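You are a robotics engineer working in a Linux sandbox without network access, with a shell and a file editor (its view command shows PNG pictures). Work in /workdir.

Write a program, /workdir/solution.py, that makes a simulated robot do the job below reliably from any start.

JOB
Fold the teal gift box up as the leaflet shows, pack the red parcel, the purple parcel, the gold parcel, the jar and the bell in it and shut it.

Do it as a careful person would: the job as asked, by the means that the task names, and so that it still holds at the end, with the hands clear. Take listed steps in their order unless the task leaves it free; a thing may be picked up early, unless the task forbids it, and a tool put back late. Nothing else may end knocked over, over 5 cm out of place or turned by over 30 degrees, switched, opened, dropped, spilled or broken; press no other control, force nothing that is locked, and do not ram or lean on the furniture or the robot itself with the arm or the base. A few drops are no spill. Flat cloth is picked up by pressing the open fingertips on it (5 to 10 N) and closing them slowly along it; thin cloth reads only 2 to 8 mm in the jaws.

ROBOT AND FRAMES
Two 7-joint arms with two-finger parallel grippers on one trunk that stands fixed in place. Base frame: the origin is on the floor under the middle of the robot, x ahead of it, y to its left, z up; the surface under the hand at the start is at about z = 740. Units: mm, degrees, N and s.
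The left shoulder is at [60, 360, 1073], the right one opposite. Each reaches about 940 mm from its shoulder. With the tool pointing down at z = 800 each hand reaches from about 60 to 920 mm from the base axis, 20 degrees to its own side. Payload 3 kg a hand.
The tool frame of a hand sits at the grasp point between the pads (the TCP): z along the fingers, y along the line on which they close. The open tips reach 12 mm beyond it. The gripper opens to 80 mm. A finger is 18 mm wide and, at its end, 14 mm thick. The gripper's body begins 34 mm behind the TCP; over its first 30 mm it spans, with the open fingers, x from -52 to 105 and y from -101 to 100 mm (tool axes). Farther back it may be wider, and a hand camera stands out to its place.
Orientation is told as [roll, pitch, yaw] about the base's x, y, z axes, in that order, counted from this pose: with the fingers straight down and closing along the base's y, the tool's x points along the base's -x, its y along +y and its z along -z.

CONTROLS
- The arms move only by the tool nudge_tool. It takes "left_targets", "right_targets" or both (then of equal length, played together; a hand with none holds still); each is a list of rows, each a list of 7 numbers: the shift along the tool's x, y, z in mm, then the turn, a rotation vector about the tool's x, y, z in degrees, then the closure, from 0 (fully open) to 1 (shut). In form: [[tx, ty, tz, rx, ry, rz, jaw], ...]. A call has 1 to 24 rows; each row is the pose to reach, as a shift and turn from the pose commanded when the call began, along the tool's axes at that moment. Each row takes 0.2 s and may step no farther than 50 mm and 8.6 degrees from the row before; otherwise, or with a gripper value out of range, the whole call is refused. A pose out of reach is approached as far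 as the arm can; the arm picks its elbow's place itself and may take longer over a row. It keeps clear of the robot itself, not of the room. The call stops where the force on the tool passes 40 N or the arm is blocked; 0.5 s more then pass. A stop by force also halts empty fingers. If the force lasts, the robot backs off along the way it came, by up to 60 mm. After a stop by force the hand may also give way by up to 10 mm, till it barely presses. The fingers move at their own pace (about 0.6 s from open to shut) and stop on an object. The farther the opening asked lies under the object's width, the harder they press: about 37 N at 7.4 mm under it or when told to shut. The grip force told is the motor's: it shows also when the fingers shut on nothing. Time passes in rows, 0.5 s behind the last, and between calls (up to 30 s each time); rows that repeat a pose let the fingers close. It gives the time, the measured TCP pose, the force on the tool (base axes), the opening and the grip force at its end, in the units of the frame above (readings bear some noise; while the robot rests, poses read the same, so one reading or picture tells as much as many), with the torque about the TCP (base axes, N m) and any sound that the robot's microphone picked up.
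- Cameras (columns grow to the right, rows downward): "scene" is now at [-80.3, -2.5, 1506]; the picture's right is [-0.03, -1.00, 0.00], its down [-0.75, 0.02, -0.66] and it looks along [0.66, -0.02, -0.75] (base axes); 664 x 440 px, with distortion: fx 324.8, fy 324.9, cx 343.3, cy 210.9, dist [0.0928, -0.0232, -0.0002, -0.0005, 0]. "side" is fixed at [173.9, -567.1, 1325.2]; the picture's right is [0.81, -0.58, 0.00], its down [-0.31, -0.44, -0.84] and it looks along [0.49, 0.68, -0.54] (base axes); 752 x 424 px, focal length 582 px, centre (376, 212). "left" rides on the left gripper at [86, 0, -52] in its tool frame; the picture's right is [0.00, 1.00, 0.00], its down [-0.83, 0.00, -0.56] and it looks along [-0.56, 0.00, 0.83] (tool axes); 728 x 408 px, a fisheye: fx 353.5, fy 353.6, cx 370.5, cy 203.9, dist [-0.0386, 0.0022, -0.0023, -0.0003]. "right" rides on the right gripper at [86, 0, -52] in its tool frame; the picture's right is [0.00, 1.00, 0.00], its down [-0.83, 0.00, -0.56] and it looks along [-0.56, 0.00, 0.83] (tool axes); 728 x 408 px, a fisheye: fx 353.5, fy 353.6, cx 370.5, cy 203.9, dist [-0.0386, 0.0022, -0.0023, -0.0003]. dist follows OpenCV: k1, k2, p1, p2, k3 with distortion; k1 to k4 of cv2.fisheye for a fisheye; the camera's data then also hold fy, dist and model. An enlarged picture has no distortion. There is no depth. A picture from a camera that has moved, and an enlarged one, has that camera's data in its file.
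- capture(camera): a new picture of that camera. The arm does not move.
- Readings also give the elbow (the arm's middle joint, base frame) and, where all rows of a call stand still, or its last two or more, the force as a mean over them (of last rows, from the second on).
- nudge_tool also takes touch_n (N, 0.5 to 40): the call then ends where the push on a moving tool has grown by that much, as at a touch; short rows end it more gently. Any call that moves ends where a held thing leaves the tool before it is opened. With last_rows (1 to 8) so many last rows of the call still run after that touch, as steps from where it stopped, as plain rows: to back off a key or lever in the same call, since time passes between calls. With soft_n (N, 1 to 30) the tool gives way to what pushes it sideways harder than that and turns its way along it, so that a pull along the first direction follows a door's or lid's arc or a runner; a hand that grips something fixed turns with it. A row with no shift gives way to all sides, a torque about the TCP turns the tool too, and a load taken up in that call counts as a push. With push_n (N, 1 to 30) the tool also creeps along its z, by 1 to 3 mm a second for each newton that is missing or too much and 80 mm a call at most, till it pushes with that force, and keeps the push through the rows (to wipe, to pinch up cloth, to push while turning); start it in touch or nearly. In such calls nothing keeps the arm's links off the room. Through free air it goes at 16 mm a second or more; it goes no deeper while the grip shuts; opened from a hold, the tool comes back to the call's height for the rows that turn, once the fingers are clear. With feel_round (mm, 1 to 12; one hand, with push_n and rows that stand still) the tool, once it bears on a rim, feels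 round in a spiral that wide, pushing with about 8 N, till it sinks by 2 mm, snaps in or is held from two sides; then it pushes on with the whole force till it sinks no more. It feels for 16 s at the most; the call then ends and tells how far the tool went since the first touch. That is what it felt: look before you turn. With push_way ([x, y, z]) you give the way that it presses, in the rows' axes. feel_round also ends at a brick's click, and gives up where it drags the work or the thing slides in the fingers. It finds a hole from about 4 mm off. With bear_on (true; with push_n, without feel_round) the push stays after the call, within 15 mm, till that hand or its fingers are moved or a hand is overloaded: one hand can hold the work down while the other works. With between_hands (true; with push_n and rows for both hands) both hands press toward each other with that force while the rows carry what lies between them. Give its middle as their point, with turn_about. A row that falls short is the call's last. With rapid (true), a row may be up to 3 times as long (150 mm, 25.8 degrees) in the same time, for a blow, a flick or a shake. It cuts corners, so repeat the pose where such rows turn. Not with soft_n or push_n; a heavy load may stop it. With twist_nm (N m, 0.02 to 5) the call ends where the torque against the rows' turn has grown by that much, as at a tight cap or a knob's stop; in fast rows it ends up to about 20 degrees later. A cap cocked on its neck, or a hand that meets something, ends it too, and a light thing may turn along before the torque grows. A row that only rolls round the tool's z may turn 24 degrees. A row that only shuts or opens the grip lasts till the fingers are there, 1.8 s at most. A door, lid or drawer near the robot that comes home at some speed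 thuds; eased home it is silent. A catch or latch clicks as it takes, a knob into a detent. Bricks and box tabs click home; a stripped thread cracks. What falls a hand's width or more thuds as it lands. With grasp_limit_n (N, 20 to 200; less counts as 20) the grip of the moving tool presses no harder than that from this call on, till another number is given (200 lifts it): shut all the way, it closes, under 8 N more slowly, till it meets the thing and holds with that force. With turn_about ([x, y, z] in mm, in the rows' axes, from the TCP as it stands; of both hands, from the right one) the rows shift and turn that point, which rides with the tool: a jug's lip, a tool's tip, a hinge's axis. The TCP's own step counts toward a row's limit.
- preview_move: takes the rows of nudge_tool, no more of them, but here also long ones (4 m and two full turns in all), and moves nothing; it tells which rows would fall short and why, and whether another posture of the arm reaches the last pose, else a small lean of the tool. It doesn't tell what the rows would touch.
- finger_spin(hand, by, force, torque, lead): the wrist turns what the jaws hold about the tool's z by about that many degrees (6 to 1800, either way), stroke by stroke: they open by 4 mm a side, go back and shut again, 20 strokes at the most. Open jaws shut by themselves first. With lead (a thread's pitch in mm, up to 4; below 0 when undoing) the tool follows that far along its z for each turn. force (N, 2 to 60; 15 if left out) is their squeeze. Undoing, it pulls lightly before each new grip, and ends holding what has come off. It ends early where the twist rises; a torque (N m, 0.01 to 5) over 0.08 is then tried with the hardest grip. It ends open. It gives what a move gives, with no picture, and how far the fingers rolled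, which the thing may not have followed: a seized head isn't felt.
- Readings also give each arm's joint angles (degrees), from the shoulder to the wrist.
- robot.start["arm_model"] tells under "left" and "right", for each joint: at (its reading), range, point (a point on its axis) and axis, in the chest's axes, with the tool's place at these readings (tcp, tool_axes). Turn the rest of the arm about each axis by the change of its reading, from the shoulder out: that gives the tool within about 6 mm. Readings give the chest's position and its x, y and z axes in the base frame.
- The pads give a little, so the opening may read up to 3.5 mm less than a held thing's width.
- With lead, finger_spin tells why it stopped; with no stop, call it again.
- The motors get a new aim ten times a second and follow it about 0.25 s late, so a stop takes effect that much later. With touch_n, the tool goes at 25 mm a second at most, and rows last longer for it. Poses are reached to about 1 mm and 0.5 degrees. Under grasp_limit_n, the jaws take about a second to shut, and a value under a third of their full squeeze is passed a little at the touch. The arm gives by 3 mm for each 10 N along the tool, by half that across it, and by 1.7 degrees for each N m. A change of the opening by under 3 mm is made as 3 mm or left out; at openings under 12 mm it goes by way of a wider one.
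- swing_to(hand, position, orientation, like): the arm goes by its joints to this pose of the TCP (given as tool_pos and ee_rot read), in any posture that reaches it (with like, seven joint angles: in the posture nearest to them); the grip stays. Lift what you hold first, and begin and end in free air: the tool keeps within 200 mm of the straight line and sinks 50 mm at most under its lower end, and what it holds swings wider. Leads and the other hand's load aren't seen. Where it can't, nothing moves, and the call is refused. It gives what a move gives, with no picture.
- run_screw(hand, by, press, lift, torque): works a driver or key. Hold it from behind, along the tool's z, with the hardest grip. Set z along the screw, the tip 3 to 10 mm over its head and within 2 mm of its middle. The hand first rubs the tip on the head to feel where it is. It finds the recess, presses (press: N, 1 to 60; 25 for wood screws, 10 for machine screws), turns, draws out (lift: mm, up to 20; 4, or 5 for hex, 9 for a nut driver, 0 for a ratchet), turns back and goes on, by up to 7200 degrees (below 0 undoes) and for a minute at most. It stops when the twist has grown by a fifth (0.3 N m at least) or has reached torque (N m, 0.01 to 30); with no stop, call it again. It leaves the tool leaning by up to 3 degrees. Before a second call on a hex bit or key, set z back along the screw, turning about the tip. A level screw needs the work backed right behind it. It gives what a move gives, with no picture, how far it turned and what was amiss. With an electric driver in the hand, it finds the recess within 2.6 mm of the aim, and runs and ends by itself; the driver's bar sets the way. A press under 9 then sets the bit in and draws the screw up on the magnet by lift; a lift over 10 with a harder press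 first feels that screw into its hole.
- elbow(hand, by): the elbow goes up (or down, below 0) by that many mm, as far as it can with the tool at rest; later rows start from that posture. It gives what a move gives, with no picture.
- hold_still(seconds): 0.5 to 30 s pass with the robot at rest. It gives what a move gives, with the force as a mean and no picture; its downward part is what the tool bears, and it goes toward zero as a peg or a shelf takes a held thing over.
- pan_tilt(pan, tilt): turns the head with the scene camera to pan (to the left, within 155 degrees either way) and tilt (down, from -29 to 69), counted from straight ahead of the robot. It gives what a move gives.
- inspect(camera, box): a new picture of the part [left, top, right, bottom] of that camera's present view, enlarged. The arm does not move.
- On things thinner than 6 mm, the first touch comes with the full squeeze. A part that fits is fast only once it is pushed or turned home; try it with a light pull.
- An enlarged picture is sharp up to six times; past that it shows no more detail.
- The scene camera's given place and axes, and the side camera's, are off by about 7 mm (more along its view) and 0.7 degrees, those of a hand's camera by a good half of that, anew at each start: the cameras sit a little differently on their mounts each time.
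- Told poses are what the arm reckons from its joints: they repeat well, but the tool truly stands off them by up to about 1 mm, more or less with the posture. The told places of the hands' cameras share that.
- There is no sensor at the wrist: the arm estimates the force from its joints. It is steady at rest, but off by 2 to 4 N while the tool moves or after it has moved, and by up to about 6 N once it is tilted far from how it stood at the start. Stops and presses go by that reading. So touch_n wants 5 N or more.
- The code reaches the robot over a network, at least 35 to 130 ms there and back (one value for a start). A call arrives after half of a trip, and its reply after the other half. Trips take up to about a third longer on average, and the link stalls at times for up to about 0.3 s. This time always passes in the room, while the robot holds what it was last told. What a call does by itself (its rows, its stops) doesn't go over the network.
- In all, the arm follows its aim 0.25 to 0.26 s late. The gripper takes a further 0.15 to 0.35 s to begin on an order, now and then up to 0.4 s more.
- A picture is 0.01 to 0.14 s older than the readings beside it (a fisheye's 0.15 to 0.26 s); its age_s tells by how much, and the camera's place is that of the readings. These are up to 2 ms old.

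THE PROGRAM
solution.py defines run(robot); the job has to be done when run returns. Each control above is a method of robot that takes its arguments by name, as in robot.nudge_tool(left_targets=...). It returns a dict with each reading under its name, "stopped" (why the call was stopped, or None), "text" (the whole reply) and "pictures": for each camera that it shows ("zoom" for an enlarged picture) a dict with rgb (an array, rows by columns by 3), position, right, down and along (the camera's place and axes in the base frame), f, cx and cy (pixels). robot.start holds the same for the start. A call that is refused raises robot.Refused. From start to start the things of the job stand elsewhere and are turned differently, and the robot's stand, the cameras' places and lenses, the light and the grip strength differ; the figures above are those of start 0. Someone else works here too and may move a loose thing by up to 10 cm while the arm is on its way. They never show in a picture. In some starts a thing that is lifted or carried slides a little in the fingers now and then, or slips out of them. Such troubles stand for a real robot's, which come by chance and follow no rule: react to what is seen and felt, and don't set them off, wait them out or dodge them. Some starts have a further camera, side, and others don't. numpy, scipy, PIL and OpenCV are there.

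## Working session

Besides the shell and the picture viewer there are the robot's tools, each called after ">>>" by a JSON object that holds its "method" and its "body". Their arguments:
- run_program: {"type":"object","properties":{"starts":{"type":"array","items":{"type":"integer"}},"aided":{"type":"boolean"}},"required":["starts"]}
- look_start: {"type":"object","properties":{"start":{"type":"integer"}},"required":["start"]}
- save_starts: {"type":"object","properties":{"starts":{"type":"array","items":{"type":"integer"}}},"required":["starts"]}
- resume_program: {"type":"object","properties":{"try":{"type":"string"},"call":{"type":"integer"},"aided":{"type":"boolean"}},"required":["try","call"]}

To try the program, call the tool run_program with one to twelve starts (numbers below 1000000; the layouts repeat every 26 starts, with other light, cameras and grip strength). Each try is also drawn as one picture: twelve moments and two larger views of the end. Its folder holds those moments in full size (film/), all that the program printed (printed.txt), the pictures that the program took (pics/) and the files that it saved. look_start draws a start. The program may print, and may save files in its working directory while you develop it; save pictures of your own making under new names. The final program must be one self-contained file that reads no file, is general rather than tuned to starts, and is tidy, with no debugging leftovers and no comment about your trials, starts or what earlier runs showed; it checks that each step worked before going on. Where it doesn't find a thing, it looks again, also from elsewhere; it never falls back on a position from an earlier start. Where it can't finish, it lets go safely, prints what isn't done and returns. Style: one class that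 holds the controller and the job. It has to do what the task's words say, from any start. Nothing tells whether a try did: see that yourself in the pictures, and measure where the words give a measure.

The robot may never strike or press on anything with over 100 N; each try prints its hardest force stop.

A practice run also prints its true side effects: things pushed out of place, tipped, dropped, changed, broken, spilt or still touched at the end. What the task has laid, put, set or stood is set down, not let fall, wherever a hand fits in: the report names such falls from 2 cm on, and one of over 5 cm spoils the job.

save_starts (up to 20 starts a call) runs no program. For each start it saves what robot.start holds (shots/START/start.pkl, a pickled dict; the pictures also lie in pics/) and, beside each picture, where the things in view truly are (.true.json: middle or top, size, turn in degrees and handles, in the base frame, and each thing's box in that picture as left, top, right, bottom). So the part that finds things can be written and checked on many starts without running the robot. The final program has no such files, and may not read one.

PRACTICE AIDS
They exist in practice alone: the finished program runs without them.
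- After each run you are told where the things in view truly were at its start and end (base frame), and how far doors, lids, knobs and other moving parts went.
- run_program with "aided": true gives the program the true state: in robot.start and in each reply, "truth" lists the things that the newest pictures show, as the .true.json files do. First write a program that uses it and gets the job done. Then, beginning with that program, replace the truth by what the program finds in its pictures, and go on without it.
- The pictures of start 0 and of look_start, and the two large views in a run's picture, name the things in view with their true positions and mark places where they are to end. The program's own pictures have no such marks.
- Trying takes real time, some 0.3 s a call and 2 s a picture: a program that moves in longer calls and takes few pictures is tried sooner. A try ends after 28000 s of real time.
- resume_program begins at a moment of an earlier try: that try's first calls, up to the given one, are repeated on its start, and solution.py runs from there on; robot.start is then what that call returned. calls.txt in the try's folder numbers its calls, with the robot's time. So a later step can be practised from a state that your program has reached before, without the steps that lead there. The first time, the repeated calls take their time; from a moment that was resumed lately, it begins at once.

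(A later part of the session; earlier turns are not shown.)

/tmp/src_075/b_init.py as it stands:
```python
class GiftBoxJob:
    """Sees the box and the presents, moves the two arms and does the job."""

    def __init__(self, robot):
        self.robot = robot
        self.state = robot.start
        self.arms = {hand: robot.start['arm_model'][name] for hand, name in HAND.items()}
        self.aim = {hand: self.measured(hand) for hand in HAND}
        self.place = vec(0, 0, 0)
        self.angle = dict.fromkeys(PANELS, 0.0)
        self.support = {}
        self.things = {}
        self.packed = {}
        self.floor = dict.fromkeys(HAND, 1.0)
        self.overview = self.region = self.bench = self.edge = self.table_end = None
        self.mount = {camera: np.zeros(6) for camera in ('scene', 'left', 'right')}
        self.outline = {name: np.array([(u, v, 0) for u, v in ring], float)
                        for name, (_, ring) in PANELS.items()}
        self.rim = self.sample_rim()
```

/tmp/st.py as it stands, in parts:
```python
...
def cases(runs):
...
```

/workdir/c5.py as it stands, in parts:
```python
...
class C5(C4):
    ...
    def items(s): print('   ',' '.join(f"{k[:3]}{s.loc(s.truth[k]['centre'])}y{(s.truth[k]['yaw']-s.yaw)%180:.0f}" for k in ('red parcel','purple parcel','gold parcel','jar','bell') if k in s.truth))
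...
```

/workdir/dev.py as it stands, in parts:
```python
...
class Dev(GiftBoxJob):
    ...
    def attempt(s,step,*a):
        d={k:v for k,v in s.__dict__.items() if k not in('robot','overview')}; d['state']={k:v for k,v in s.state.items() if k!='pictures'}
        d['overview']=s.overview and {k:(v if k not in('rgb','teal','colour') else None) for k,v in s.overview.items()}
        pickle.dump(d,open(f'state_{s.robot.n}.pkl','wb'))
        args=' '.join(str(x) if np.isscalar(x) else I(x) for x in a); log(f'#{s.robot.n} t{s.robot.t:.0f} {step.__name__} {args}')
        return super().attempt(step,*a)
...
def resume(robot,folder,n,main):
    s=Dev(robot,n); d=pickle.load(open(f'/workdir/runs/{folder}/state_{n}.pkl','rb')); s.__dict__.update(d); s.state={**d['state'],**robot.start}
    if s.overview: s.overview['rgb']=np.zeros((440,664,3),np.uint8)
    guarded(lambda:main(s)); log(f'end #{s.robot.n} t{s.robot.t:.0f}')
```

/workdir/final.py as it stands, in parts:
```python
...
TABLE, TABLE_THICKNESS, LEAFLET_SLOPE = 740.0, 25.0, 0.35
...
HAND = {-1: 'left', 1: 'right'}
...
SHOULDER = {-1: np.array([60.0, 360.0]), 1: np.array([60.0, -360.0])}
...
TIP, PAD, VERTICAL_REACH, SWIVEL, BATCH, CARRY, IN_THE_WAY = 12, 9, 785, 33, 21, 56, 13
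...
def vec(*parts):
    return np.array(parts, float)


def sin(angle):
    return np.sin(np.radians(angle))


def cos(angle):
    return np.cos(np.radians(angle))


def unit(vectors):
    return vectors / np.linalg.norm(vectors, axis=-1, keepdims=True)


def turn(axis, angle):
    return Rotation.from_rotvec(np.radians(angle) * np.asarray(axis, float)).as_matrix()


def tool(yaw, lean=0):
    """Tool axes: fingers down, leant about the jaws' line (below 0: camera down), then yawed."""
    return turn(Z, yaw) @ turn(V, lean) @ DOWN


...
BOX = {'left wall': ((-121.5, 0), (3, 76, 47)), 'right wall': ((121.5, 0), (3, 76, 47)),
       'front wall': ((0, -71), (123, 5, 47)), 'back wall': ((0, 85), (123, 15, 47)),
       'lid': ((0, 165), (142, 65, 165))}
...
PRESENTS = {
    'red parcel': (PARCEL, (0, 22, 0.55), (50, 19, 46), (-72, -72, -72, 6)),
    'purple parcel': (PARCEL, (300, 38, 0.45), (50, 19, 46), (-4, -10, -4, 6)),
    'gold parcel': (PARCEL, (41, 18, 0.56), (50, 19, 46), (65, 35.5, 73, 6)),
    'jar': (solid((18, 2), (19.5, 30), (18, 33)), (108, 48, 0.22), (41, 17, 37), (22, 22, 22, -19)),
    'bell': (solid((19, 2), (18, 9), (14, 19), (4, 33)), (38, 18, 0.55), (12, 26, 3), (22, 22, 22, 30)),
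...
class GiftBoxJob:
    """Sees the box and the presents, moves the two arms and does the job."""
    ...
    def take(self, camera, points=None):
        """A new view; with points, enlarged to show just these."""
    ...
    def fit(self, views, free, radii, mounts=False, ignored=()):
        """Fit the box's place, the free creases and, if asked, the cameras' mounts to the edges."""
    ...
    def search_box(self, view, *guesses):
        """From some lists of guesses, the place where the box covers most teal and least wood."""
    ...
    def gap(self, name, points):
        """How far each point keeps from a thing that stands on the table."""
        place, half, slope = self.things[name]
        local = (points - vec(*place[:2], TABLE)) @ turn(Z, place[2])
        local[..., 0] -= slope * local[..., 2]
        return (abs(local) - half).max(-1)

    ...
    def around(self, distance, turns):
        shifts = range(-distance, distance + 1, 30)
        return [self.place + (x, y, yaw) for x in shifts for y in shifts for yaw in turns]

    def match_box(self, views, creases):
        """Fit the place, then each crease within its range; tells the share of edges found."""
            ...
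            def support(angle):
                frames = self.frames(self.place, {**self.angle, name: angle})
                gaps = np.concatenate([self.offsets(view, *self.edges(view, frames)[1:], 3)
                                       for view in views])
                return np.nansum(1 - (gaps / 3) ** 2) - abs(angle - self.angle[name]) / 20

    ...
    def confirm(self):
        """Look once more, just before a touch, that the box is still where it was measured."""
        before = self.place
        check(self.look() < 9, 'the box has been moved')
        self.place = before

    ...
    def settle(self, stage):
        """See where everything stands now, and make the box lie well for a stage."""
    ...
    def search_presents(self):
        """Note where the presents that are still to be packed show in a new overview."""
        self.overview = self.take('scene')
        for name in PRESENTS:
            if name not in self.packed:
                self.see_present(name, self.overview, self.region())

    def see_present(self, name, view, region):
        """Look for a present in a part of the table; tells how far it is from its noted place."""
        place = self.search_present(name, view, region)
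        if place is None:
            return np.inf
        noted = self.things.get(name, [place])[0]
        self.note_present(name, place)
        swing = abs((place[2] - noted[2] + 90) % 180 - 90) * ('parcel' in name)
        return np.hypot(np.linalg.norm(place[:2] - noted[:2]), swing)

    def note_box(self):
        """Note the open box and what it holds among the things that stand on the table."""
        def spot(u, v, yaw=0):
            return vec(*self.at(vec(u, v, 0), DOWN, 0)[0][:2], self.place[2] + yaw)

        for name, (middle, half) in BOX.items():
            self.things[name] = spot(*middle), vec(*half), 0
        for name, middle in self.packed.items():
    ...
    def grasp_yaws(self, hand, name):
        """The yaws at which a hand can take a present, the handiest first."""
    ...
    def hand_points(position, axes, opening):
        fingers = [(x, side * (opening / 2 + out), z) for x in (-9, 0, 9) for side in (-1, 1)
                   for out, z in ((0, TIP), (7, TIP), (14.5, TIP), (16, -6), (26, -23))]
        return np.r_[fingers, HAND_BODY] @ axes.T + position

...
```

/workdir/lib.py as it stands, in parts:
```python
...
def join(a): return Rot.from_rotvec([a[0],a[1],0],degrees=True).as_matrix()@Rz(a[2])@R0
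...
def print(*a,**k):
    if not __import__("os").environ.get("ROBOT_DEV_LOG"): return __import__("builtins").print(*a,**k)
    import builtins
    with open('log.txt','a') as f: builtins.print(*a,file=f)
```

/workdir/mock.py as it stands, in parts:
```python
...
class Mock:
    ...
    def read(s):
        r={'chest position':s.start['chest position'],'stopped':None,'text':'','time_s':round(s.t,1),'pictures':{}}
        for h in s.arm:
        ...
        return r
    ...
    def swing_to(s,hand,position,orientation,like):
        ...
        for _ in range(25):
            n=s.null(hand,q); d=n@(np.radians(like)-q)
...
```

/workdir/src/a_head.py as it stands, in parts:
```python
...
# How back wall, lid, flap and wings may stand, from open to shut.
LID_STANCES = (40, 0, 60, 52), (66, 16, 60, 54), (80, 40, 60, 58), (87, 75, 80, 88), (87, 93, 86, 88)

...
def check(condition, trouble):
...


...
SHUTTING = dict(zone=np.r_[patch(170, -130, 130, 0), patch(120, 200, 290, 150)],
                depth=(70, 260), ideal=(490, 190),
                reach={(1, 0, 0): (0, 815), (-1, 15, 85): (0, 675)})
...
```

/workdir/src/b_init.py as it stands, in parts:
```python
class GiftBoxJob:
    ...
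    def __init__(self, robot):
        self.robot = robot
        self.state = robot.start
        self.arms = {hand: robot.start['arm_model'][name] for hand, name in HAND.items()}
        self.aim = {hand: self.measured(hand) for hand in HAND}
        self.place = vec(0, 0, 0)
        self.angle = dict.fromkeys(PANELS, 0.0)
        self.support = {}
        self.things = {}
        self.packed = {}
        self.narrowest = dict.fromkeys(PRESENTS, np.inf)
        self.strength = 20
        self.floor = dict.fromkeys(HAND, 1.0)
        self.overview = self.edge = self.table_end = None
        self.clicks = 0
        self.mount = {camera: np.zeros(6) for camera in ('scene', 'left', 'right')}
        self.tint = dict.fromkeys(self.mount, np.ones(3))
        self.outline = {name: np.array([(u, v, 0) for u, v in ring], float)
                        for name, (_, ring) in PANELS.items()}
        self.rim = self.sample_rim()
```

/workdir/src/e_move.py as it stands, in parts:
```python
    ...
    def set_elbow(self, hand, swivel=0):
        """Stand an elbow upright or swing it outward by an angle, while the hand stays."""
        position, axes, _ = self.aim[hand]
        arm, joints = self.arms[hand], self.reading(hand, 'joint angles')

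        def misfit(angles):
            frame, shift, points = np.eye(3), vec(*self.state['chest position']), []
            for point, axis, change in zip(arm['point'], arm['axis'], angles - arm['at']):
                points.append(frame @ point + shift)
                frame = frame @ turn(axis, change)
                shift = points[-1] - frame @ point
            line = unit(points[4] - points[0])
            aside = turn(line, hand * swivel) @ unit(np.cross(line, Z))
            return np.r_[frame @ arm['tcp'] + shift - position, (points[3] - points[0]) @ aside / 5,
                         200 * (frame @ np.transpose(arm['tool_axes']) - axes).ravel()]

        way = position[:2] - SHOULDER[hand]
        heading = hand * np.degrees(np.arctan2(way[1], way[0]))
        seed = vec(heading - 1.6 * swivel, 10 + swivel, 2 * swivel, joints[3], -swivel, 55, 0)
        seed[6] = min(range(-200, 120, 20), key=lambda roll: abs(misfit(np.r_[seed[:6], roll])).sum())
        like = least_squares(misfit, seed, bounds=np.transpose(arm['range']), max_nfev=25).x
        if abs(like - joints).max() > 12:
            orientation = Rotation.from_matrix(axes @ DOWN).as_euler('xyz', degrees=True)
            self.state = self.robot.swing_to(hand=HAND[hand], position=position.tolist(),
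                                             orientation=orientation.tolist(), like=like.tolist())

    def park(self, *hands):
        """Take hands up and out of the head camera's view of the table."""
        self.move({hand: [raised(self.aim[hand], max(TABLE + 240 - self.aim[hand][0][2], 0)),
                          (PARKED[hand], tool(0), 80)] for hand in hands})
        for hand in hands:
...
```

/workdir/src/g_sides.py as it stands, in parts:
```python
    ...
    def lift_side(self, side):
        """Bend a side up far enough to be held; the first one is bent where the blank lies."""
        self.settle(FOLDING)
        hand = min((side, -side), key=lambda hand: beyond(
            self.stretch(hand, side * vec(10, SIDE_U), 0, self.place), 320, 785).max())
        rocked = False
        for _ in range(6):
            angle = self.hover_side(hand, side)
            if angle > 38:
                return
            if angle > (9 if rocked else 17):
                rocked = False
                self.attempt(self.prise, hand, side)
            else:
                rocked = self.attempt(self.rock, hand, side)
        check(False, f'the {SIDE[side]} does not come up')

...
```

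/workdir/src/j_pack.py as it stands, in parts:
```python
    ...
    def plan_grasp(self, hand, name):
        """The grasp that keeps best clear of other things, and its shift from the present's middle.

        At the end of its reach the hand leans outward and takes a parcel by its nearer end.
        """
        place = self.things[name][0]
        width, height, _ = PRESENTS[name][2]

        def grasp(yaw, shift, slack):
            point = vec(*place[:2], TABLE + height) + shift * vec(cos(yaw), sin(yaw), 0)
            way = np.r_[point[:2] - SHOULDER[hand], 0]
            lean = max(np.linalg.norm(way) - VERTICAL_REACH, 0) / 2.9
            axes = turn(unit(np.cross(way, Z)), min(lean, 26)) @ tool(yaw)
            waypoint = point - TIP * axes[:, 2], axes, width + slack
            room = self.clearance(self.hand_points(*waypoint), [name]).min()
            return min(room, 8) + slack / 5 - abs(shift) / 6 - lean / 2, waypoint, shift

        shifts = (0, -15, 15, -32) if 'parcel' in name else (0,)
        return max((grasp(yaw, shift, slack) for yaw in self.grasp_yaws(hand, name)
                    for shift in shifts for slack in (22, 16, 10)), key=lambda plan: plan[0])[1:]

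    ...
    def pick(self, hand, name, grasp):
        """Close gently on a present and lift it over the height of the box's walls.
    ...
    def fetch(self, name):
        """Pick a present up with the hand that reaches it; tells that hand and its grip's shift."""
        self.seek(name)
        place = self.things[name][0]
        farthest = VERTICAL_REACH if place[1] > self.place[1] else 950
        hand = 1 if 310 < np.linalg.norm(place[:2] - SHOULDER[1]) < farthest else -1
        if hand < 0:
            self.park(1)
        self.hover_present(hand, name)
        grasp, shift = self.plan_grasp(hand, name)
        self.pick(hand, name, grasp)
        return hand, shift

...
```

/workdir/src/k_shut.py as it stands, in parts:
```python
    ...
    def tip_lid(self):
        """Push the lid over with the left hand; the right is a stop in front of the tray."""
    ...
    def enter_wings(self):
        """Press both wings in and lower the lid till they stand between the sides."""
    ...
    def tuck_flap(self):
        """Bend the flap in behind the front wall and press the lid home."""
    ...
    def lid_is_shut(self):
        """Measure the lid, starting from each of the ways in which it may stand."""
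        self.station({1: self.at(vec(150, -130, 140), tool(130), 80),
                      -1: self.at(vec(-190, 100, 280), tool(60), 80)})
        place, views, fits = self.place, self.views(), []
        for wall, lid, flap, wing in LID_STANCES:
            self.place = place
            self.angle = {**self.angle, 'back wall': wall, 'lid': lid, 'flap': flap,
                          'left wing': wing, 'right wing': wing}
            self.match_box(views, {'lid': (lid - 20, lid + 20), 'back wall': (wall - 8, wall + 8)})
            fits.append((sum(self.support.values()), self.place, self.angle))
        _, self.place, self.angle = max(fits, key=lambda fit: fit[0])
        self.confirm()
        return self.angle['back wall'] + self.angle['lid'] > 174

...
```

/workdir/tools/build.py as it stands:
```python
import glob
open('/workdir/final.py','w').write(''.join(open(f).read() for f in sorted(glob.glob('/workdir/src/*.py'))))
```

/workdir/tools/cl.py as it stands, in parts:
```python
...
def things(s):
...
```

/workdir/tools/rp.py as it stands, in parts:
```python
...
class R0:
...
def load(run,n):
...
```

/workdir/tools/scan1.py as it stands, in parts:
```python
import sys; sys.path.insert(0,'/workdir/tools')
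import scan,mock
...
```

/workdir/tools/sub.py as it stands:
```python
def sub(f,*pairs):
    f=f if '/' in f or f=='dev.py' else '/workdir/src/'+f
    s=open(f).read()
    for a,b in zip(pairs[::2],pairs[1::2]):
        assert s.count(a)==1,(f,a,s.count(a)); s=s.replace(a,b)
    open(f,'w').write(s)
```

```bash
cd /workdir && cat > /tmp/st2.py <<'E'
import sys; sys.path.insert(0,'/tmp')
from st import *
ST=(40, 0, 60, 52), (44, 34, 60, 52), (64, 44, 60, 54), (87, 72, 80, 88), (87, 93, 86, 88)
def est(self,views,scene):
    place,fits=self.place,[]
    for wall, lid, flap, wing in ST:
        self.place = place
        angle = self.angle={**self.angle, 'back wall': wall, 'lid': lid, 'flap': flap,'left wing': wing, 'right wing': wing}
        places=[place]+([self.search_box(scene, self.around(90, range(-24, 25, 12)))] if scene else [])
        for self.place in places:
            self.angle=dict(angle)
            sh=self.match_box(views, {'lid': (lid - 16, lid + 16), 'back wall': (wall - 8, wall + 8)})
            fits.append((sum(self.support.values()), self.place, self.angle,sh))
    fits.sort(key=lambda f:-f[0])
    return fits
for run,n,j,views,scene,place,w,l in cases(['94_7','94_1029','94_8','94_18','94_24','77_19','94_1036']):
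    t=time.time(); F=est(j,views,scene); print(run,n,f'true {w:.0f}/{l:.0f} off',F[0][1]-place,f'sh{F[0][3]:.2f}',' | '.join(f"{f[0]:.0f}: {f[2]['back wall']:.0f}/{f[2]['lid']:.0f}" for f in F[:5]),f'{time.time()-t:.1f}s')
E
OMP_NUM_THREADS=1 python /tmp/st2.py
```

```text
94_7 459 true 39/0 off [0.1 1.3 0.1] sh0.56 331: 38/2 | 259: 36/14 | 191: 52/37 | 175: 98/94 | 173: 102/78 1.1s
94_7 487 true 42/37 off [0.2 1.7 0.6] sh0.53 279: 46/34 | 277: 46/34 | 235: 48/39 | 209: 45/3 | 208: 45/3 3.4s
94_7 517 true 42/38 off [-0.1  1.5  0.3] sh0.54 295: 45/35 | 295: 45/35 | 226: 56/32 | 209: 45/13 | 207: 45/13 3.3s
94_7 547 true 43/41 off [-0.2  2.2 -0.5] sh0.41 232: 45/49 | 196: 46/15 | 193: 56/40 | 172: 87/94 | 170: 92/88 1.0s
94_7 577 true 43/41 off [0.5 2.1 0.1] sh0.56 305: 44/41 | 305: 44/41 | 287: 49/35 | 282: 50/34 | 203: 42/-6 3.3s
94_7 606 true 44/41 off [-0.1  2.6  0.5] sh0.54 297: 45/40 | 295: 45/40 | 289: 49/36 | 289: 49/36 | 199: 45/-22 3.2s
94_1029 463 true 39/0 off [ 1.1  1.3 -0. ] sh0.54 314: 38/3 | 224: 37/17 | 209: 100/80 | 196: 66/46 | 159: 87/94 0.9s
94_1029 492 true 42/33 off [1.7 2.  0.3] sh0.47 241: 43/34 | 185: 41/14 | 64: 71/27 | 57: 48/50 | 54: 91/86 3.2s
94_1029 541 true 82/33 off [0.8 0.9 0.1] sh0.47 240: 46/30 | 237: 46/30 | 193: 40/0 | 193: 40/-0 | 177: 54/30 3.3s
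94_1029 571 true 43/38 off [ 1.1  1.3 -0.3] sh0.59 317: 44/39 | 214: 50/34 | 97: 69/28 | 95: 42/48 | 66: 95/87 3.3s
94_1029 610 true 66/38 off [1.6 2.1 0. ] sh0.58 339: 44/38 | 306: 49/33 | 233: 43/-20 | 206: 99/94 | 202: 100/80 1.0s
94_1029 638 true 44/40 off [0.6 1.5 0.2] sh0.56 299: 43/42 | 298: 48/37 | 225: 42/0 | 223: 100/81 | 200: 92/101 1.0s
94_8 432 true 39/0 off [-0.   1.4  0.2] sh0.56 336: 38/3 | 226: 101/80 | 224: 40/16 | 209: 49/39 | 181: 90/105 0.9s
94_8 477 true 85/93 off [ 0.8  1.2 -0.2] sh0.74 328: 88/103 | 327: 88/92 | 230: 70/26 | 228: 45/0 | 228: 45/34 1.0s
94_18 454 true 40/0 off [0.1 0.9 0. ] sh0.54 308: 37/5 | 217: 37/31 | 197: 62/46 | 179: 92/88 | 178: 91/100 1.0s
94_18 499 true 87/92 off [ 1.   1.4 -0.3] sh0.72 305: 89/102 | 300: 89/91 | 207: 49/0 | 207: 53/34 | 204: 67/34 0.9s
94_24 466 true 37/-0 off [ 0.9  1.1 -0. ] sh0.53 311: 38/2 | 211: 36/18 | 189: 53/48 | 174: 87/92 | 172: 91/88 0.9s
94_24 511 true 87/94 off [ 0.9  1.9 -0.8] sh0.69 290: 89/91 | 290: 89/101 | 190: 67/33 | 189: 40/0 | 189: 40/34 1.0s
77_19 473 true 39/0 off [-0.1 -0.1  0.2] sh0.44 256: 38/2 | 255: 38/2 | 189: 38/10 | 141: 61/50 | 113: 90/91 3.2s
77_19 523 true 85/94 off [0.7 0.9 0.1] sh0.60 258: 88/92 | 248: 88/102 | 159: 46/-1 | 158: 66/33 | 154: 45/34 0.9s
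94_1036 449 true 39/0 off [1.4 0.5 0.2] sh0.49 295: 39/1 | 216: 38/14 | 184: 63/50 | 180: 100/81 | 179: 87/104 0.9s
94_1036 494 true 87/94 off [ 0.9  0.  -0.7] sh0.60 272: 87/103 | 252: 88/89 | 200: 61/32 | 199: 53/34 | 198: 32/0 0.9s
```

```bash
cd /workdir && python - <<'E'
import sys; sys.path.insert(0,'/workdir/tools')
from sub import sub
sub('a_head.py',"LID_STANCES = (40, 0, 60, 52), (66, 16, 60, 54), (80, 40, 60, 58), (87, 75, 80, 88), (87, 93, 86, 88)",
"LID_STANCES = (40, 0, 60, 52), (44, 34, 60, 52), (64, 44, 60, 54), (87, 72, 80, 88), (87, 93, 86, 88)")
s=open('src/k_shut.py').read()
a=s.index("        place, views, fits = self.place, self.views(), []")
sub('k_shut.py',s[a:],'''        self.overview = self.take('scene')
        noted, guesses, views, fits = self.place, self.around(90, range(-24, 25, 12)), self.views(), []
        for wall, lid, flap, wing in LID_STANCES:
            self.angle = stance = {**self.angle, 'back wall': wall, 'lid': lid, 'flap': flap,
                                   'left wing': wing, 'right wing': wing}
            for self.place in (noted, self.search_box(self.overview, guesses)):
                self.angle = dict(stance)
                self.match_box(views, {'lid': (lid - 16, lid + 16), 'back wall': (wall - 8, wall + 8)})
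                fits.append((sum(self.support.values()), self.place, self.angle))
        _, self.place, self.angle = max(fits, key=lambda fit: fit[0])
        self.confirm()
        return self.angle['back wall'] + self.angle['lid'] > 174

    def shut(self):
        if not self.lid_is_shut() and self.angle['back wall'] < 70:
            self.settle(SHUTTING)
        if not self.lid_is_shut():
            self.tip_lid()
            self.enter_wings()
            self.tuck_flap()
            check(self.lid_is_shut(), 'the lid stands open')
''')
E
python tools/build.py; W=170 ./f 94_16 8 33 | head -24; grep -E '^#(1[0-9]|2[0-9]) ' runs/094_start16/full.txt | grep -o '^#[0-9]*\|[LR]([^)]*)\|q([^)]*)' | tr '\n' ' '; echo; grep -E '^ *#(37[6-9]|38[0-8]) ' runs/094_start11/full.txt | cut -c1-150
```

```text
#9 t14 calibrate:729 L(34 179 261) F(-0 0 -1) w80.0 g0 R(-7 -226 261) F(-1 -1 -1) w80.0 g0 LID0 IW0 RW0 WT-0 FL0 BW-0 FW-0 RB0 LW0
#11 t14 lift_side -1
#12 t18 park:616 L(-40 323 311) F(-0 -1 -1) w80.0 g0 R(49 -753 310) F(1 0 0) w80.0 g0 FL0 LID0 LW0 RW0
 #13 look (493 215 -5) d(-0 0 0) sh0.72 err(-1.0 -0.4 0.3) 
 #15 see red parcel scene off0 (559 -40 111) err (-1 1) 1
 #15 see purple parcel scene off0 (629 -194 133) err (-0 1) 2
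 #15 see gold parcel scene off0 (669 -65 177) err (-1 0) -0
 #15 see jar scene off0 (419 -86 34) err (3 1) 63
 #15 see bell scene off0 (768 -149 -8) err (-3 3) -79
#16 t23 station:706 L(-135 -0 117) F(1 0 -1) w54.0 g0 LS0 LB0 LF-0 FW-0 BW-0 WT-0 LW0 IW0 LID0
#17 set_elbow:611 REFUSED it found no way there; nothing moved
#18 t25 back_off:629 L(-135 -0 237) F(0 -1 -1) w61.9 g0 LS0 LB0 LF-0 FW-0 BW-0 WT-0 LW0 IW0
#18 t25 lift_side -1
#19 t29 park:616 L(-39 324 309) F(-0 -0 -2) w80.0 g0 R(48 -753 310) F(1 1 -1) w80.0 g0 FL0 LID0 LW0 RW0
 #20 look (493 215 -5) d(0 -0 -0) sh0.74 err(-0.7 -0.4 0.3) 
 #22 see red parcel scene off1 (559 -40 111) err (-1 1) 1
 #22 see purple parcel scene off3 (629 -194 130) err (-0 1) -1
 #22 see gold parcel scene off0 (669 -65 177) err (-1 -0) -0
 #22 see jar scene off1 (418 -86 18) err (2 1) 47
 #22 see bell scene off1 (769 -148 -28) err (-2 4) 81
#23 t33 station:706 L(-135 -0 116) F(0 0 -0) w54.0 g0 LS0 LB0 LF-0 FW-0 BW-0 WT-0 LW0 IW0 LID0
#24 set_elbow:611 REFUSED it found no way there; nothing moved
#25 t36 back_off:629 L(-135 1 237) F(-1 1 -1) w61.9 g0 LS0 LB0 LF-0 BW-0 FW-0 WT-0 LW0 IW0
#25 t36 lift_side -1
#11 #12 L(-40 323 311) q(-30 -14 6 138 2 57 -25) R(49 -753 310) q(-21 -14 -2 138 -0 57 -23) #16 L(-135 -0 117) q(10 -9 17 169 8 20 -76) #17 #18 L(-135 -0 237) q(11 -33 15 165 11 48 -79) #18 #19 L(-39 324 309) q(-29 -14 6 138 2 56 -24) R(48 -753 310) q(-21 -14 -2 138 -1 57 -23) #23 L(-135 -0 116) q(7 -9 19 169 8 20 -76) #24 #25 L(-135 1 237) q(11 -33 15 165 10 48 -78) #25 #26 L(-39 324 308) q(-28 -14 5 137 2 57 -24) R(49 -753 310) q(-21 -14 -2 138 -1 56 -23) 
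#376 t573 put:1427 R(-5 6 34) F(-1 -1 1) w48.3 g10 q(30 63 27 70 -30 54 62) IW97 WT82 FW89 BW39 LB89 LS92 LF90 RB89 RF90
#377 t575 put:1430 R(-4 6 104) F(-1 -1 -0) w55.2 g0 q(28 56 30 73 -29 58 63) WT82 IW97 FW89 BW39 LB89 LS92 LF90 RB89 RF90
  #378 see purple parcel right off3 (556 201 180) err (7 -1) -0
#379 t577 pack:1458 R(230 -10 142) F(1 -1 1) w60.3 g0 q(-7 27 42 121 -28 42 23) RS92 RF90 RB89 RW52 WT82 IW97 FW89 BW39 LID0
#380 t578 hover_present:1284 R(230 -10 150) F(-1 -2 -1) w60.3 g0 q(-7 26 43 120 -26 42 22) RS92 RF90 RB89 RW52 WT82 IW97 FW89 BW39 LID0
#381 t580 hover_present:1288 R(356 238 150) F(-1 -1 -1) w80.0 g0 q(-1 51 25 72 -22 62 43) RW52 RB89 RS92 FL59
  #382 see gold parcel right off8 (902 -134 158) err (-1 -4) 0
#383 t582 pick:1343 R(336 365 63) F(0 0 1) w72.0 g0 q(10 88 18 24 -22 44 40) RW52 LS92 FL59 RB89
  #384 see gold parcel right off2 (903 -132 157) err (0 -2) -1
#385 t583 lower:574 R(336 364 54) F(-1 1 2) w72.0 g0 q(11 88 14 24 -16 43 40) RW52 LS92 FL59 RB89
  #385 lower:574 STOP  short by 4.0 mm and 0.0 degrees)
#386 t586 back_off:629 R(341 345 170) F(0 0 -0) w80.0 g0 q(7 58 12 61 -14 36 43) RW52 FL59 LS92 LF90
#386 t586 pack_presents 
#387 t590 park:616 L(-343 -68 310) F(1 1 -0) w79.8 g0 q(-12 -14 -11 138 -3 56 -21) R(739 -61 311) F(-1 -1 -0) w80.0 g0 q(-28 -14 5 137 2 57 -24) LS92 
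  #388 look (549 197 -90) d(-0 2 0) sh0.49 err(-1.2 1.6 -0.1) 
```

```bash
cd /workdir && cat > /tmp/pg.py <<'E'
import sys; sys.path.insert(0,'/workdir/tools')
from rp import *
j=GiftBoxJob(R0); d=pickle.load(open('runs/094_start11/state_386.pkl','rb')); j.__dict__.update(d)
print({k:(v[0],v[1]) for k,v in j.things.items() if k not in BOX})
self=j; hand=1; name='gold parcel'
place = self.things[name][0]; width, height, _ = PRESENTS[name][2]
for yaw in self.grasp_yaws(hand,name):
  for shift in (0,-15,15,-32):
    for slack in (22,10):
        point = vec(*place[:2], TABLE + height) + shift * vec(cos(yaw), sin(yaw), 0)
        way = np.r_[point[:2] - SHOULDER[hand], 0]
        lean = max(np.linalg.norm(way) - VERTICAL_REACH, 0) / 2.9
        axes = turn(unit(np.cross(way, Z)), min(lean, 26)) @ tool(yaw)
        wp = point - TIP * axes[:, 2], axes, width + slack
        P=self.hand_points(*wp)
        g={n:round(float(self.gap(n,P).min())) for n in self.things if n!=name}
        print(f'{yaw:.0f}',shift,slack,f'lean {lean:.0f} low {P[:,2].min()-740:.0f}',{k:v for k,v in g.items() if v<25})
E
python /tmp/pg.py; python - <<'E'
import json,glob,numpy as np
for s in range(26):
    T=json.load(open(glob.glob(f'/workdir/shots/{s}/pics/*scene.true.json')[0])) if glob.glob(f'/workdir/shots/{s}/pics/*scene.true.json') else None
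    if T is None: print(glob.glob(f'/workdir/shots/{s}/*')); break
    T=T if isinstance(T,list) else T.get('things',T)
    o=[]
    for t in T:
        if t['name'] in('red parcel','purple parcel','gold parcel','jar','bell'):
            c=t['centre']; r=np.hypot(c[0]-60,c[1]+360)
            if r>770: o.append(f"{t['name'][:4]} r{r:.0f} rel{(t.get('yaw',0)-np.degrees(np.arctan2(c[1]+360,c[0]-60))+90)%180-90:.0f} ({c[0]:.0f},{c[1]:.0f})")
    if o: print(s,o)
E
```

```text
{'left side': (array([ 466.8, 1105. ,    0. ]), array([900., 500.,  60.])), 'leaflet': (array([1099.8,  202.2,   -2.2]), array([203. , 211.2, 270. ])), 'red parcel': (array([553.1, 257.1,  -0.3]), array([49. , 23.5, 33. ])), 'purple parcel': (array([556.1, 201. , 179.6]), array([49. , 23.5, 33. ])), 'gold parcel': (array([ 902.4, -133.5,  158.5]), array([49. , 23.5, 33. ])), 'jar': (array([768.2, -80.8,  20.8]), array([19.5, 19.2, 33. ])), 'bell': (array([ 682.6, -204.9,    3. ]), array([19. , 18.7, 33. ]))}
-22 0 22 lean 30 low 3 {'jar': 2}
-22 0 10 lean 30 low 4 {'jar': 2}
-22 -15 22 lean 26 low 2 {'jar': 1}
-22 -15 10 lean 26 low 4 {'jar': 1}
-22 15 22 lean 34 low 3 {'jar': 13}
-22 15 10 lean 34 low 4 {'jar': 13}
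-22 -32 22 lean 21 low 5 {'jar': 2}
-22 -32 10 lean 21 low 6 {'jar': 2}
1 ['gold r882 rel4 (867,-4)']
2 ['purp r774 rel20 (808,-160)']
6 ['gold r844 rel37 (847,-56)']
7 ['gold r860 rel63 (894,-152)']
8 ['bell r812 rel-21 (843,-145)']
11 ['gold r874 rel-37 (903,-130)']
12 ['gold r822 rel35 (774,47)', 'jar r808 rel-58 (817,-78)']
14 ['bell r788 rel78 (820,-150)']
15 ['gold r790 rel36 (812,-119)']
18 ['jar r773 rel-12 (757,-26)']
19 ['jar r774 rel25 (781,-78)']
20 ['gold r843 rel-41 (885,-185)']
21 ['gold r787 rel11 (792,-71)']
23 ['jar r772 rel-31 (815,-199)']
```

```bash
cd /workdir && python - <<'E'
import sys; sys.path.insert(0,'/workdir/tools')
from sub import sub
sub('j_pack.py',"""            return min(room, 8) + slack / 5 - abs(shift) / 6 - lean / 2, waypoint, shift
""","""            tries = sum(np.linalg.norm(waypoint[0] - position) + 30 * abs(axes - other).max() < 8
                        for position, other, _ in self.grasps)
            cost = abs(shift) / 6 + lean / 2 + 3 * max(lean - 24, 0) + 4 * tries
            return min(room, 8) + slack / 5 - cost, waypoint, shift
""")
sub('j_pack.py',"""        At the end of its reach the hand leans outward and takes a parcel by its nearer end.
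""","""        At the end of its reach the hand leans outward and takes a parcel by its nearer end.
        A grasp that has been tried in vain gives way to others.
""")
sub('j_pack.py',"""        self.pick(hand, name, grasp)
        return""","""        self.grasps.append(grasp)
        self.pick(hand, name, grasp)
        return""")
sub('b_init.py',"""        self.packed = {}
""","""        self.packed = {}
        self.grasps = []
""")
sub('g_sides.py',"0, self.place), 320, 785).max())","0, self.place), 350, 785).max())")
sub('e_move.py',"""            self.state = self.robot.swing_to(hand=HAND[hand], position=position.tolist(),
                                             orientation=orientation.tolist(), like=like.tolist())
""","""            try:
                self.state = self.robot.swing_to(hand=HAND[hand], position=position.tolist(),
                                                 orientation=orientation.tolist(), like=like.tolist())
            except self.robot.Refused:
                if swivel > 10:
                    self.set_elbow(hand, swivel / 2)
""")
E
python tools/build.py; sed -n 88,175p src/g_sides.py; grep -E '^ *#(11[2-9]|12[0-3]) ' runs/094_start11/full.txt | cut -c1-190; echo;  grep -E '^ *#(3[2-9]) ' runs/094_start7/full.txt | cut -c1-190; echo;  grep -E '^ *#(8[3-9]|9[0-5]) ' runs/094_start1036/full.txt | cut -c1-150
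```

```text
    def hold_down(self, hand, u, v, opening=50, depth=7):
        """Press the blank on the table with both fingertips."""
        def pose(height):
            return self.at(vec(u, v, height), tool(90 + 90 * hand, -10), opening, hand * U, 8)

        self.go(hand, pose(100), pose(55))
        self.confirm()
        self.go(hand, *map(pose, (25, 9, 5, 3, 3 - depth / 2, 3 - depth)))
        sunk = self.measured(hand)[0][2] - self.aim[hand][0][2]
        check(3 < sunk < 14, 'the hand does not rest on the base')
        self.confirm()

    def sideways(self, side, v):
        """Tool axes for work on a side, leant where it lies close to the shoulder or far from it."""
        stretch = self.stretch(side, side * 105, v, self.place)
        return turn(U, np.interp(stretch, (240, 315, 775, 835), (-30, 0, 0, 15))) @ tool(90)

    def push_side(self, side, top, dwell):
        """Push a raised side over with the back of the shut fingers, so that it stays upright."""
        def pose(angle, out=0):
            bite = 2 + max(angle - 135, 0) / 10 - out
            length = SIDE_HEIGHT - 9 * (angle >= 90)
            across = length * cos(angle) + 1.5 * sin(angle) - bite * sin(max(angle, 90))
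            height = 1.5 + length * sin(angle) - 1.5 * cos(angle) + bite * cos(max(angle, 90))
            point = vec(side * (SIDE_U + across), -20 + 60 * axes[1, 2], height - 9 * (angle < 90))
            return self.at(point, axes, 0, -side * U, 13 if angle < 90 else 10)

        axes = self.sideways(side, -100)
        start, end = min(self.angle[SIDE[side]], 84), min(top, 136)
        self.go(side, raised(pose(start, 16), 70), pose(start, 16), pose(start, 5),
                *map(pose, np.linspace(start, end, int(end - start) // 8 + 2)))
        if top > 141:
            self.go(side, *map(pose, np.linspace(141, top, 4)))
        self.wait(dwell)
        self.go(side, *[pose(angle) for angle in (140, 120, 102) if angle < top], pose(92, 3),
                pose(90, 14), raised(pose(90, 14), 70))
        self.angle[SIDE[side]] = 90

    def fold_ear(self, side, end, top=160):
        """Sweep an ear round with one finger and squeeze it against the side with the other."""
        def pose(angle, opening, out=0, wall=87):
            outward = vec(side * sin(wall), 0, -cos(wall))
            along = end * V * cos(angle) - outward * sin(angle)
            normal = outward * cos(angle) + end * V * sin(angle)
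            length = 43 if angle < 90 else 34 + max(angle - 120, 0) / 8
            u, v, _ = (vec(side * (SIDE_U + 32 * cos(wall) + 10 * (angle < 90)), end * (EAR_V + 9), 0)
                       + length * along + (1.5 + out) * normal)
            return self.at(vec(u, v, 24), self.sideways(side, end * 123), opening, -side * U, opening / 2)

        self.go(side, raised(pose(-60, 56, 9), 70), pose(-60, 56, 9),
                *[pose(angle, 56) for angle in (-48, -36, -24, -12, 0, 12, 25, 40, 55, 70, 85, 100, 115)])
        self.go(side, pose(125, 42, wall=88), pose(135, 42, wall=88), pose(145, 28, wall=89),
                pose(top - 5, 28, wall=90), pose(top, 3.2 - 38 * sin(top) / cos(top), wall=90))
        self.wait(1.5)
        self.go(side, pose(145, 40, wall=88), pose(130, 56), pose(115, 56), pose(100, 56, 2),
                pose(91, 56, 8), raised(pose(91, 56, 8), 60))
        self.angle[f'{HAND[side]} {END[end]} ear'] = 89

    def fold_side(self, side):
        """Stand one side up and turn its ears in, while the other hand holds the blank down."""
        wall = SIDE[side]
        ears = {end: f'{HAND[side]} {END[end]} ear' for end in (-side, side)}

        def hover():
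            creases = {wall: (25, 100)}
            if self.angle[wall] > 70:
                creases.update(dict.fromkeys(ears.values(), (-60, 100)))
            self.hover({side: self.at(vec(side * 175, 10, 120), tool(90), 0),
                        -side: self.at(vec(-side * 75, 10, 110), tool(90 - 90 * side, -10), 50)},
                       creases, SWIVEL)

        if self.angle[wall] < 38:
            self.lift_side(side)
        self.settle(FOLDING)
        hover()
        check(self.angle[wall] > 36, f'the {wall} lies too flat')
        self.hold_down(-side, -side * 62, 16)
        if self.angle[wall] < 86 and all(self.angle[ear] < 45 for ear in ears.values()):
            self.push_side(side, 158, 8)
        for end, ear in ears.items():
            if self.angle[ear] < 83:
                self.fold_ear(side, end)
        self.push_side(side, 102, 0.5)
        self.rise(-side, 110)
        hover()
        check(self.angle[wall] > 82 and all(self.angle[ear] > 82 for ear in ears.values()),
              f'the {wall} or one of its ears has sprung back')
#112 t169 hold_down:952 L(-56 16 67) F(0 -1 2) w49.9 g0 q(-54 39 55 135 -47 30 -53) LS50 BW-0 RS54 LB0 FW0 RB0 LF-0 RF0 WT-0
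  #113 conf (533 220 -91) d(0 0 -0) sh0.51 err(-0.7 0.9 -0.7) 
#116 t171 hold_down:954 L(-56 16 16) F(0 -4 20) w49.9 g0 q(-47 45 46 132 -55 26 -48) LS50 BW0 LB0 RS54 FW0 LF-0 RB0 WT-0 RF0
  #117 conf (533 220 -91) d(-0 0 -0) sh0.47 err(-1.0 0.8 -0.7) 
#120 t175 push_side:976 R(109 -20 38) F(9 -1 2) w0.0 g16 q(8 55 44 98 -50 48 75) RS138 LS50 RF-6 BW0 LB0 RB-6 FW0 LF-0 WT-0
#121 t176 push_side:979 R(104 -19 39) F(-1 1 5) w0.0 g16 q(8 56 44 98 -51 48 76) RS139 RF-8 LS50 BW0 LB0 RB-8 FW0 LF-0 WT-0
  #121 push_side:979 STOP stopped in row 3 (left hand): the force on the tool passed its limit at 40 N (the readings are from after the stop); the commanded pose is n
#122 t179 back_off:629 L(-66 18 135) F(-0 -1 -1) w58.0 g0 q(-67 34 70 137 -39 37 -59) RS139 RF-8 RB-8 FW0 LS50 WT-0 LB0 BW0 IW-0
#123 t181 back_off:629 R(105 -19 156) F(-1 -1 -2) w8.1 g0 q(2 45 53 100 -42 57 72) RS78 LS50 RF-2 BW-0 RB-2 FW0 LB0 LF-0 WT-0
#123 t181 fold_side 1

#32 t51 prise -1 -1
#33 t52 prise:905 L(-155 -1 50) F(-1 -2 -1) w53.9 g0 q(-52 39 51 138 -75 24 -56) LS16 LF0 LB0 FW0 BW-0 LW0 WT-0 IW-0 LID-0
  #34 conf (672 204 -28) d(0 -0 -0) sh0.54 err(-0.3 0.1 0.3) 
#36 t55 prise:907 L(-149 0 18) F(-1 -1 -1) w28.1 g0 q(-48 44 46 134 -82 24 -51) LS13 LB0 LF0 BW0 FW0 LW0 WT-0 IW-0 LID0
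#37 t56 prise:910 L(-151 -0 19) F(-1 -1 -2) w19.7 g0 q(-48 44 46 134 -82 23 -51) LS13 LB0 LF0 FW0 BW0 LW0 WT-0 IW-0 LID-0
  #37 prise:910 STOP stopped in row 3 (left hand): the force on the tool passed its limit at 40 N (the readings are from after the stop); the commanded pose is n
#38 t59 back_off:629 L(-159 -0 139) F(-0 -2 -2) w27.8 g0 q(-71 30 74 144 -56 28 -70) LS13 LB0 LF0 FW0 BW0 LW0 WT-0 IW-0 LID-0
#39 t60 station:706 L(-135 1 118) F(-1 -1 1) w53.9 g0 q(-58 35 66 134 -51 42 -72) LS13 LB0 LF0 BW0 FW0 WT-0 LW0 IW-0 LID-0

#84 t126 rock 1 1
#85 t128 rock:872 R(146 -0 40) F(1 -1 0) w51.1 g0 q(-2 47 44 114 -52 39 74) RS1 RB0 RF0 FW0 BW-0 WT-0 RW1 IW-0 LID0
  #86 conf (491 188 -89) d(-0 0 0) sh0.60 err(0.2 0.6 -0.3) 
#89 t130 rock:874 R(146 0 15) F(3 -3 15) w50.8 g0 q(-0 50 41 113 -54 36 75) RS1 RB0 RF0 FW0 BW0 WT-0 RW1 IW-0 LID-0
#90 t131 rock:878 R(143 -0 15) F(1 -1 1) w43.6 g0 q(0 50 42 113 -53 37 75) RS0 RB0 RF0 FW0 BW0 WT-0 RW1 IW-0 LID-0
#91 t133 rock:880 R(142 0 15) F(7 -6 23) w43.6 g10 q(0 50 41 113 -53 36 75) RS0 RB0 RF0 FW0 BW0 WT-0 RW1 IW-0 LID-0
#92 t139 rock:884 R(143 0 15) F(8 -6 24) w42.1 g14 q(0 50 41 113 -53 36 76) RS0 RB0 RF0 FW0 BW0 WT-0 RW1 IW-0 LID-0
#93 t140 rock:884 R(142 1 15) F(5 -3 22) w35.3 g2 q(0 50 41 113 -53 36 75) RS0 RB0 RF0 FW0 BW0 RW1 WT-0 IW-0 LID-0
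#94 t141 back_off:629 R(142 2 15) F(-0 1 1) w43.6 g0 q(0 50 41 113 -53 36 75) RS0 RB0 RF0 BW0 FW0 RW1 WT-0 IW-0 LID-0
  #94 back_off:629 STOP stopped in row 2 (right hand): the force on the tool passed its limit at 40 N (the readings are from after the stop); the comm
#95 t142 station:706 R(135 -1 117) F(-0 0 0) w53.6 g0 q(-5 40 51 114 -43 47 71) RS0 RF0 RB0 FW0 BW0 WT-0 RW1 IW-0 LID-0
```

```bash
cd /workdir && cat > solution.py <<'E'
import sys; sys.path.insert(0,'/workdir')
from dev import *
def main(s):
    s.grasps=[]
    for i in range(2):
        if s.attempt(s.shut): break
def run(robot): resume(robot,'094_start7',452,main)
E
```

```text
(no output)
```

>>> {"method": "resume_program", "body": {"try": "094_start7", "call": 452, "aided": true}}

```text
start 7: the program ran to its end; ended at 802 s after 68 calls; force stops 0; side effects: wish bell was dropped, not set down; bell was let fall 6 cm into its place; picture: runs/097_start7/film.png
truly, at the start (base frame, mm): teal gift box middle [666.0, 207.0, 741.0], turned -28.0 degrees; red parcel middle [825.0, -292.0, 757.0], turned -111.0 degrees; teal gift box inside top [667.0, 208.0, 743.0], turned -28.0 degrees; purple parcel middle [653.0, -138.0, 757.0], turned -75.0 degrees; gold parcel middle [894.0, -152.0, 757.0], turned -103.0 degrees; jar middle [559.0, -95.0, 756.0], turned 145.0 degrees; bell middle [614.0, -244.0, 757.0], turned -4.0 degrees; yellow seat middle [603.0, -395.0, 751.0], turned 3.0 degrees; red saddle middle [698.0, -395.0, 760.0], turned -5.0 degrees; teal gift box front wall middle [621.0, 121.0, 741.0], turned to -0.0 degrees (shut 90.0, open 0.0); teal gift box wall top middle [608.0, 98.0, 741.0], turned to -0.0 degrees (shut 90.0, open 0.0); teal gift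 box back wall middle [712.0, 292.0, 741.0], turned to -0.0 degrees (shut 90.0, open 0.0); teal gift box left side middle [539.0, 274.0, 741.0], turned to 0.0 degrees (shut 90.0, open 0.0); teal gift box inner wall middle [596.0, 76.0, 741.0], turned to 0.0 degrees (shut 90.0, open 0.0); teal gift box left front ear middle [492.0, 187.0, 741.0], turned to -0.0 degrees (shut 90.0, open 0.0); red wheel with axle middle [618.0, -520.0, 768.0], turned -69.0 degrees
truly, at the end (base frame, mm): teal gift box middle [588.0, 144.0, 741.0], turned -90.0 degrees; red parcel middle [596.0, 226.0, 760.0], turned -180.0 degrees; teal gift box inside top [590.0, 144.0, 743.0], turned -90.0 degrees; purple parcel middle [595.0, 176.0, 760.0], turned -180.0 degrees; gold parcel middle [593.0, 77.0, 760.0], turned 180.0 degrees; jar middle [567.0, 128.0, 759.0], turned 167.0 degrees; bell middle [617.0, 136.0, 756.0], turned -21.0 degrees; teal gift box right side middle [588.0, 23.0, 764.0], turned to 90.9 degrees (shut 90.0, open 0.0); teal gift box right lid wing middle [593.0, 26.0, 768.0], turned to 87.8 degrees (shut 90.0, open 0.0); teal gift box wall top middle [517.0, 144.0, 787.0], turned to 81.0 degrees (shut 90.0, open 0.0); teal gift box front wall middle [514.0, 144.0, 764.0], turned to 89.4 degrees (shut 90.0, open 0.0); teal gift box inner wall middle [521.0, 144.0, 766.0], turned to 97.9 degrees (shut 90.0, open 0.0); teal gift box lid flap middle [526.0, 144.0, 765.0], turned to 85.5 degrees (shut 90.0, open 0.0); teal gift box lid middle [596.0, 144.0, 785.0], turned to 94.1 degrees (shut 90.0, open 0.0); teal gift box right back ear middle [659.0, 48.0, 763.0], turned to 89.4 degrees (shut 90.0, open 0.0); teal gift box back wall middle [664.0, 144.0, 764.0],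 turned to 87.3 degrees (shut 90.0, open 0.0)
truly, parts that move: teal gift box front wall turns from 90 (shut) to 0 (open) degrees: -0 at the start, -0 to 89.4 on the way, 89.4 at the end; teal gift box wall top turns from 90 (shut) to 0 (open) degrees: -0 at the start, -0 to 81 on the way, 81 at the end; teal gift box back wall turns from 90 (shut) to 0 (open) degrees: -0 at the start, -0 to 90.6 on the way, 87.3 at the end; teal gift box left side turns from 90 (shut) to 0 (open) degrees: 0 at the start, 0 to 91.6 on the way, 90.2 at the end; teal gift box inner wall turns from 90 (shut) to 0 (open) degrees: 0 at the start, 0 to 98.3 on the way, 97.9 at the end; teal gift box left front ear turns from 90 (shut) to 0 (open) degrees: -0 at the start, -0 to -0 on the way, -0 at the end; teal gift box right side turns from 90 (shut) to 0 (open) degrees: 91.3 at the start, 90.9 to 91.3 on the way, 90.9 at the end; teal gift box right front ear turns from 90 (shut) to 0 (open) degrees: 89.6 at the start, 89.6 to 89.6 on the way, 89.6 at the end
```

```bash
cd /workdir; W=150 ./f 97_7 470 540 | sed 's/w79.. g0//g; s/w80.0 g0//g'
```

```text
 #471 conf (593 145 -89) d(0 -0 0) sh0.54 err(-2.1 -0.3 -0.3) 
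 #473 shut? False BW37/38 LID0/-0 FL/59
#474 t729 tip_lid:1509 R(-50 -103 38) F(-0 -2 2)  FW89 WT81 IW98 LS92 LB89 RS91 BW38 LW52 RB89
#475 t731 tip_lid:1510 L(-75 242 103) F(-1 -3 -1) w0.0 g34 FW89 WT81 IW98 FL62 LW52 LID0 LS92 LB89
 #476 conf (590 145 -89) d(-0 -2 -0) sh0.04 err(-2.4 -1.6 -0.4) 
#483 t734 tip_lid:1512 R(-50 -89 38) F(1 -4 2)  WT81 FW89 IW98 FL62 LW52 LID0 LS92 LB89
#484 t739 tip_lid:1514 L(-75 -8 135) F(0 2 5) w0.0 g34 WT81 FW89 IW98 LW50 FL58 LID50 LS92 LB90 BW91
#485 t741 tip_lid:1515 L(-75 -8 135) F(1 3 3) w0.0 g34 R(-50 -90 38) F(2 -6 0)  WT81 FW89 IW98 LW49 FL57 LID50 LS92 LB90 BW91
#486 t742 tip_lid:1516 L(-76 15 158) F(-0 -2 -1) w0.0 g34 WT81 FW89 IW98 LW49 FL57 LID38 LS92 LB90 BW88
#487 t746 tip_lid:1517 R(240 40 172) F(1 -1 2)  LW49 FL57 LID38 RW49 LS92 LB90 WT81 BW88 IW98
 #488 look (593 144 -89) d(1 0 0) sh0.76 err(-1.0 0.1 -0.1) LID37/38
#491 t749 tip_lid:1523 R(110 12 124) F(1 1 1)  RW52 LW49 FL57 LID38 RS91 RB90 LS92 LB90 WT81
#492 t751 tip_lid:1524 L(-201 70 233) F(1 -3 -1)  RW52 RS91 LID38 RB90 FL57 WT81 BW89 LW49 IW98
#493 t754 tip_lid:1526 L(-110 12 124) F(-1 0 -1)  LW52 RW52 LS92 RS91 LID38 RB90 LB90 FL57 WT81
#494 t756 enter_wings:1533 L(-87 8 121) F(-8 -1 -0)  R(87 8 120) F(8 0 3) w80.0 g1 LW90 RW99 LID41 FL57 LS92 RS91 RB90 LB90 WT81
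#495 t759 enter_wings:1534 L(-111 -20 76) F(-2 -2 4)  R(110 -21 76) F(-0 1 2)  RW89 LW89 RS91 LS92 RB90 LB90 LID67 FL57 WT81
#496 t761 enter_wings:1536 R(136 4 132) F(1 1 2)  LW89 LS91 RW89 LB90 RS91 LID67 FL57 WT81 IW98
 #497 look (592 145 -90) d(-1 -2 -1) sh0.70 err(-0.7 0.6 0.2) LID67/67
#500 t764 tuck_flap:1562 R(150 -40 192) F(-0 -2 2) w49.9 g0 LW89 LS91 LB90 LID67 FL57 WT81 IW98 FW89 RW89
#501 t766 tuck_flap:1564 R(26 -57 101) F(0 -0 3) w49.9 g0 LW89 FL57 LS91 WT81 LID67 IW98 FW89 LB90 RW89
#502 t770 tuck_flap:1566 L(-192 130 153) F(0 -1 0)  FL57 WT81 LID67 IW98 FW89 RW89 RS91 BW90 LW89
#503 t772 set_elbow:613 L(-193 130 152) F(0 -2 -1)  FL57 WT81 LID67 IW98 FW89 RW89 RS91 BW90 LW88
#504 t776 tuck_flap:1568 L(15 90 48) F(0 -1 -0)  BW90 FL57 WT81 LID67 IW98 FW89 RB90 RW89 LB90
#505 t778 tuck_flap:1569 L(14 88 48) F(1 5 -1)  R(26 -31 88) F(0 -5 4) w50.2 g1 BW90 FL118 LID68 WT81 IW98 FW89 RB90 RW89 LB90
#506 t779 tuck_flap:1571 L(14 88 48) F(0 3 -0)  R(26 -37 72) F(-1 -5 10) w51.6 g8 BW90 FL114 LID77 WT81 IW98 FW89 RB90 RW88 RS91
#507 t781 tuck_flap:1572 L(14 87 48) F(-0 -2 0)  R(27 -35 69) F(0 1 6)  BW90 FL97 LID78 WT81 IW98 FW89 RB90 RW88 RS91
#508 t785 tuck_flap:1573 L(-221 59 162) F(0 -0 -1)  FL96 LID78 WT81 IW98 FW89 RW88 RS91 BW90 RB90
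#509 t786 tuck_flap:1574 R(26 -32 65) F(1 -2 8)  LID94 WT81 FL86 IW98 FW89 RW88 RS91 BW87 RB89
#510 t790 tuck_flap:1575 L(-221 60 162) F(0 -1 -1)  R(26 -32 65) F(1 -1 6)  LID94 WT81 FL86 IW98 FW89 RW88 RS91 BW87 RB89
#511 t792 tuck_flap:1576 R(170 -110 143) F(-1 -0 1)  RS91 RW88 LW88 LS90 LB89 WT81 FW89 IW98 FL86
#512 t795 station:711 L(-190 100 292) F(-1 -3 -1)  R(150 -130 152) F(1 -2 0)  RS91 RW88 WT81 FW89 IW98 FL86 LID94 RB89 BW87
#513 t797 set_elbow:613 L(-191 100 292) F(-2 -3 -2)  RS91 RW88 WT81 FW89 IW98 FL86 LID94 RB89 BW87
 #518 conf (589 145 -90) d(0 0 -0) sh0.64 err(-1.0 0.6 -0.3) 
 #520 shut? True BW87/87 LID101/94 FL/86
```

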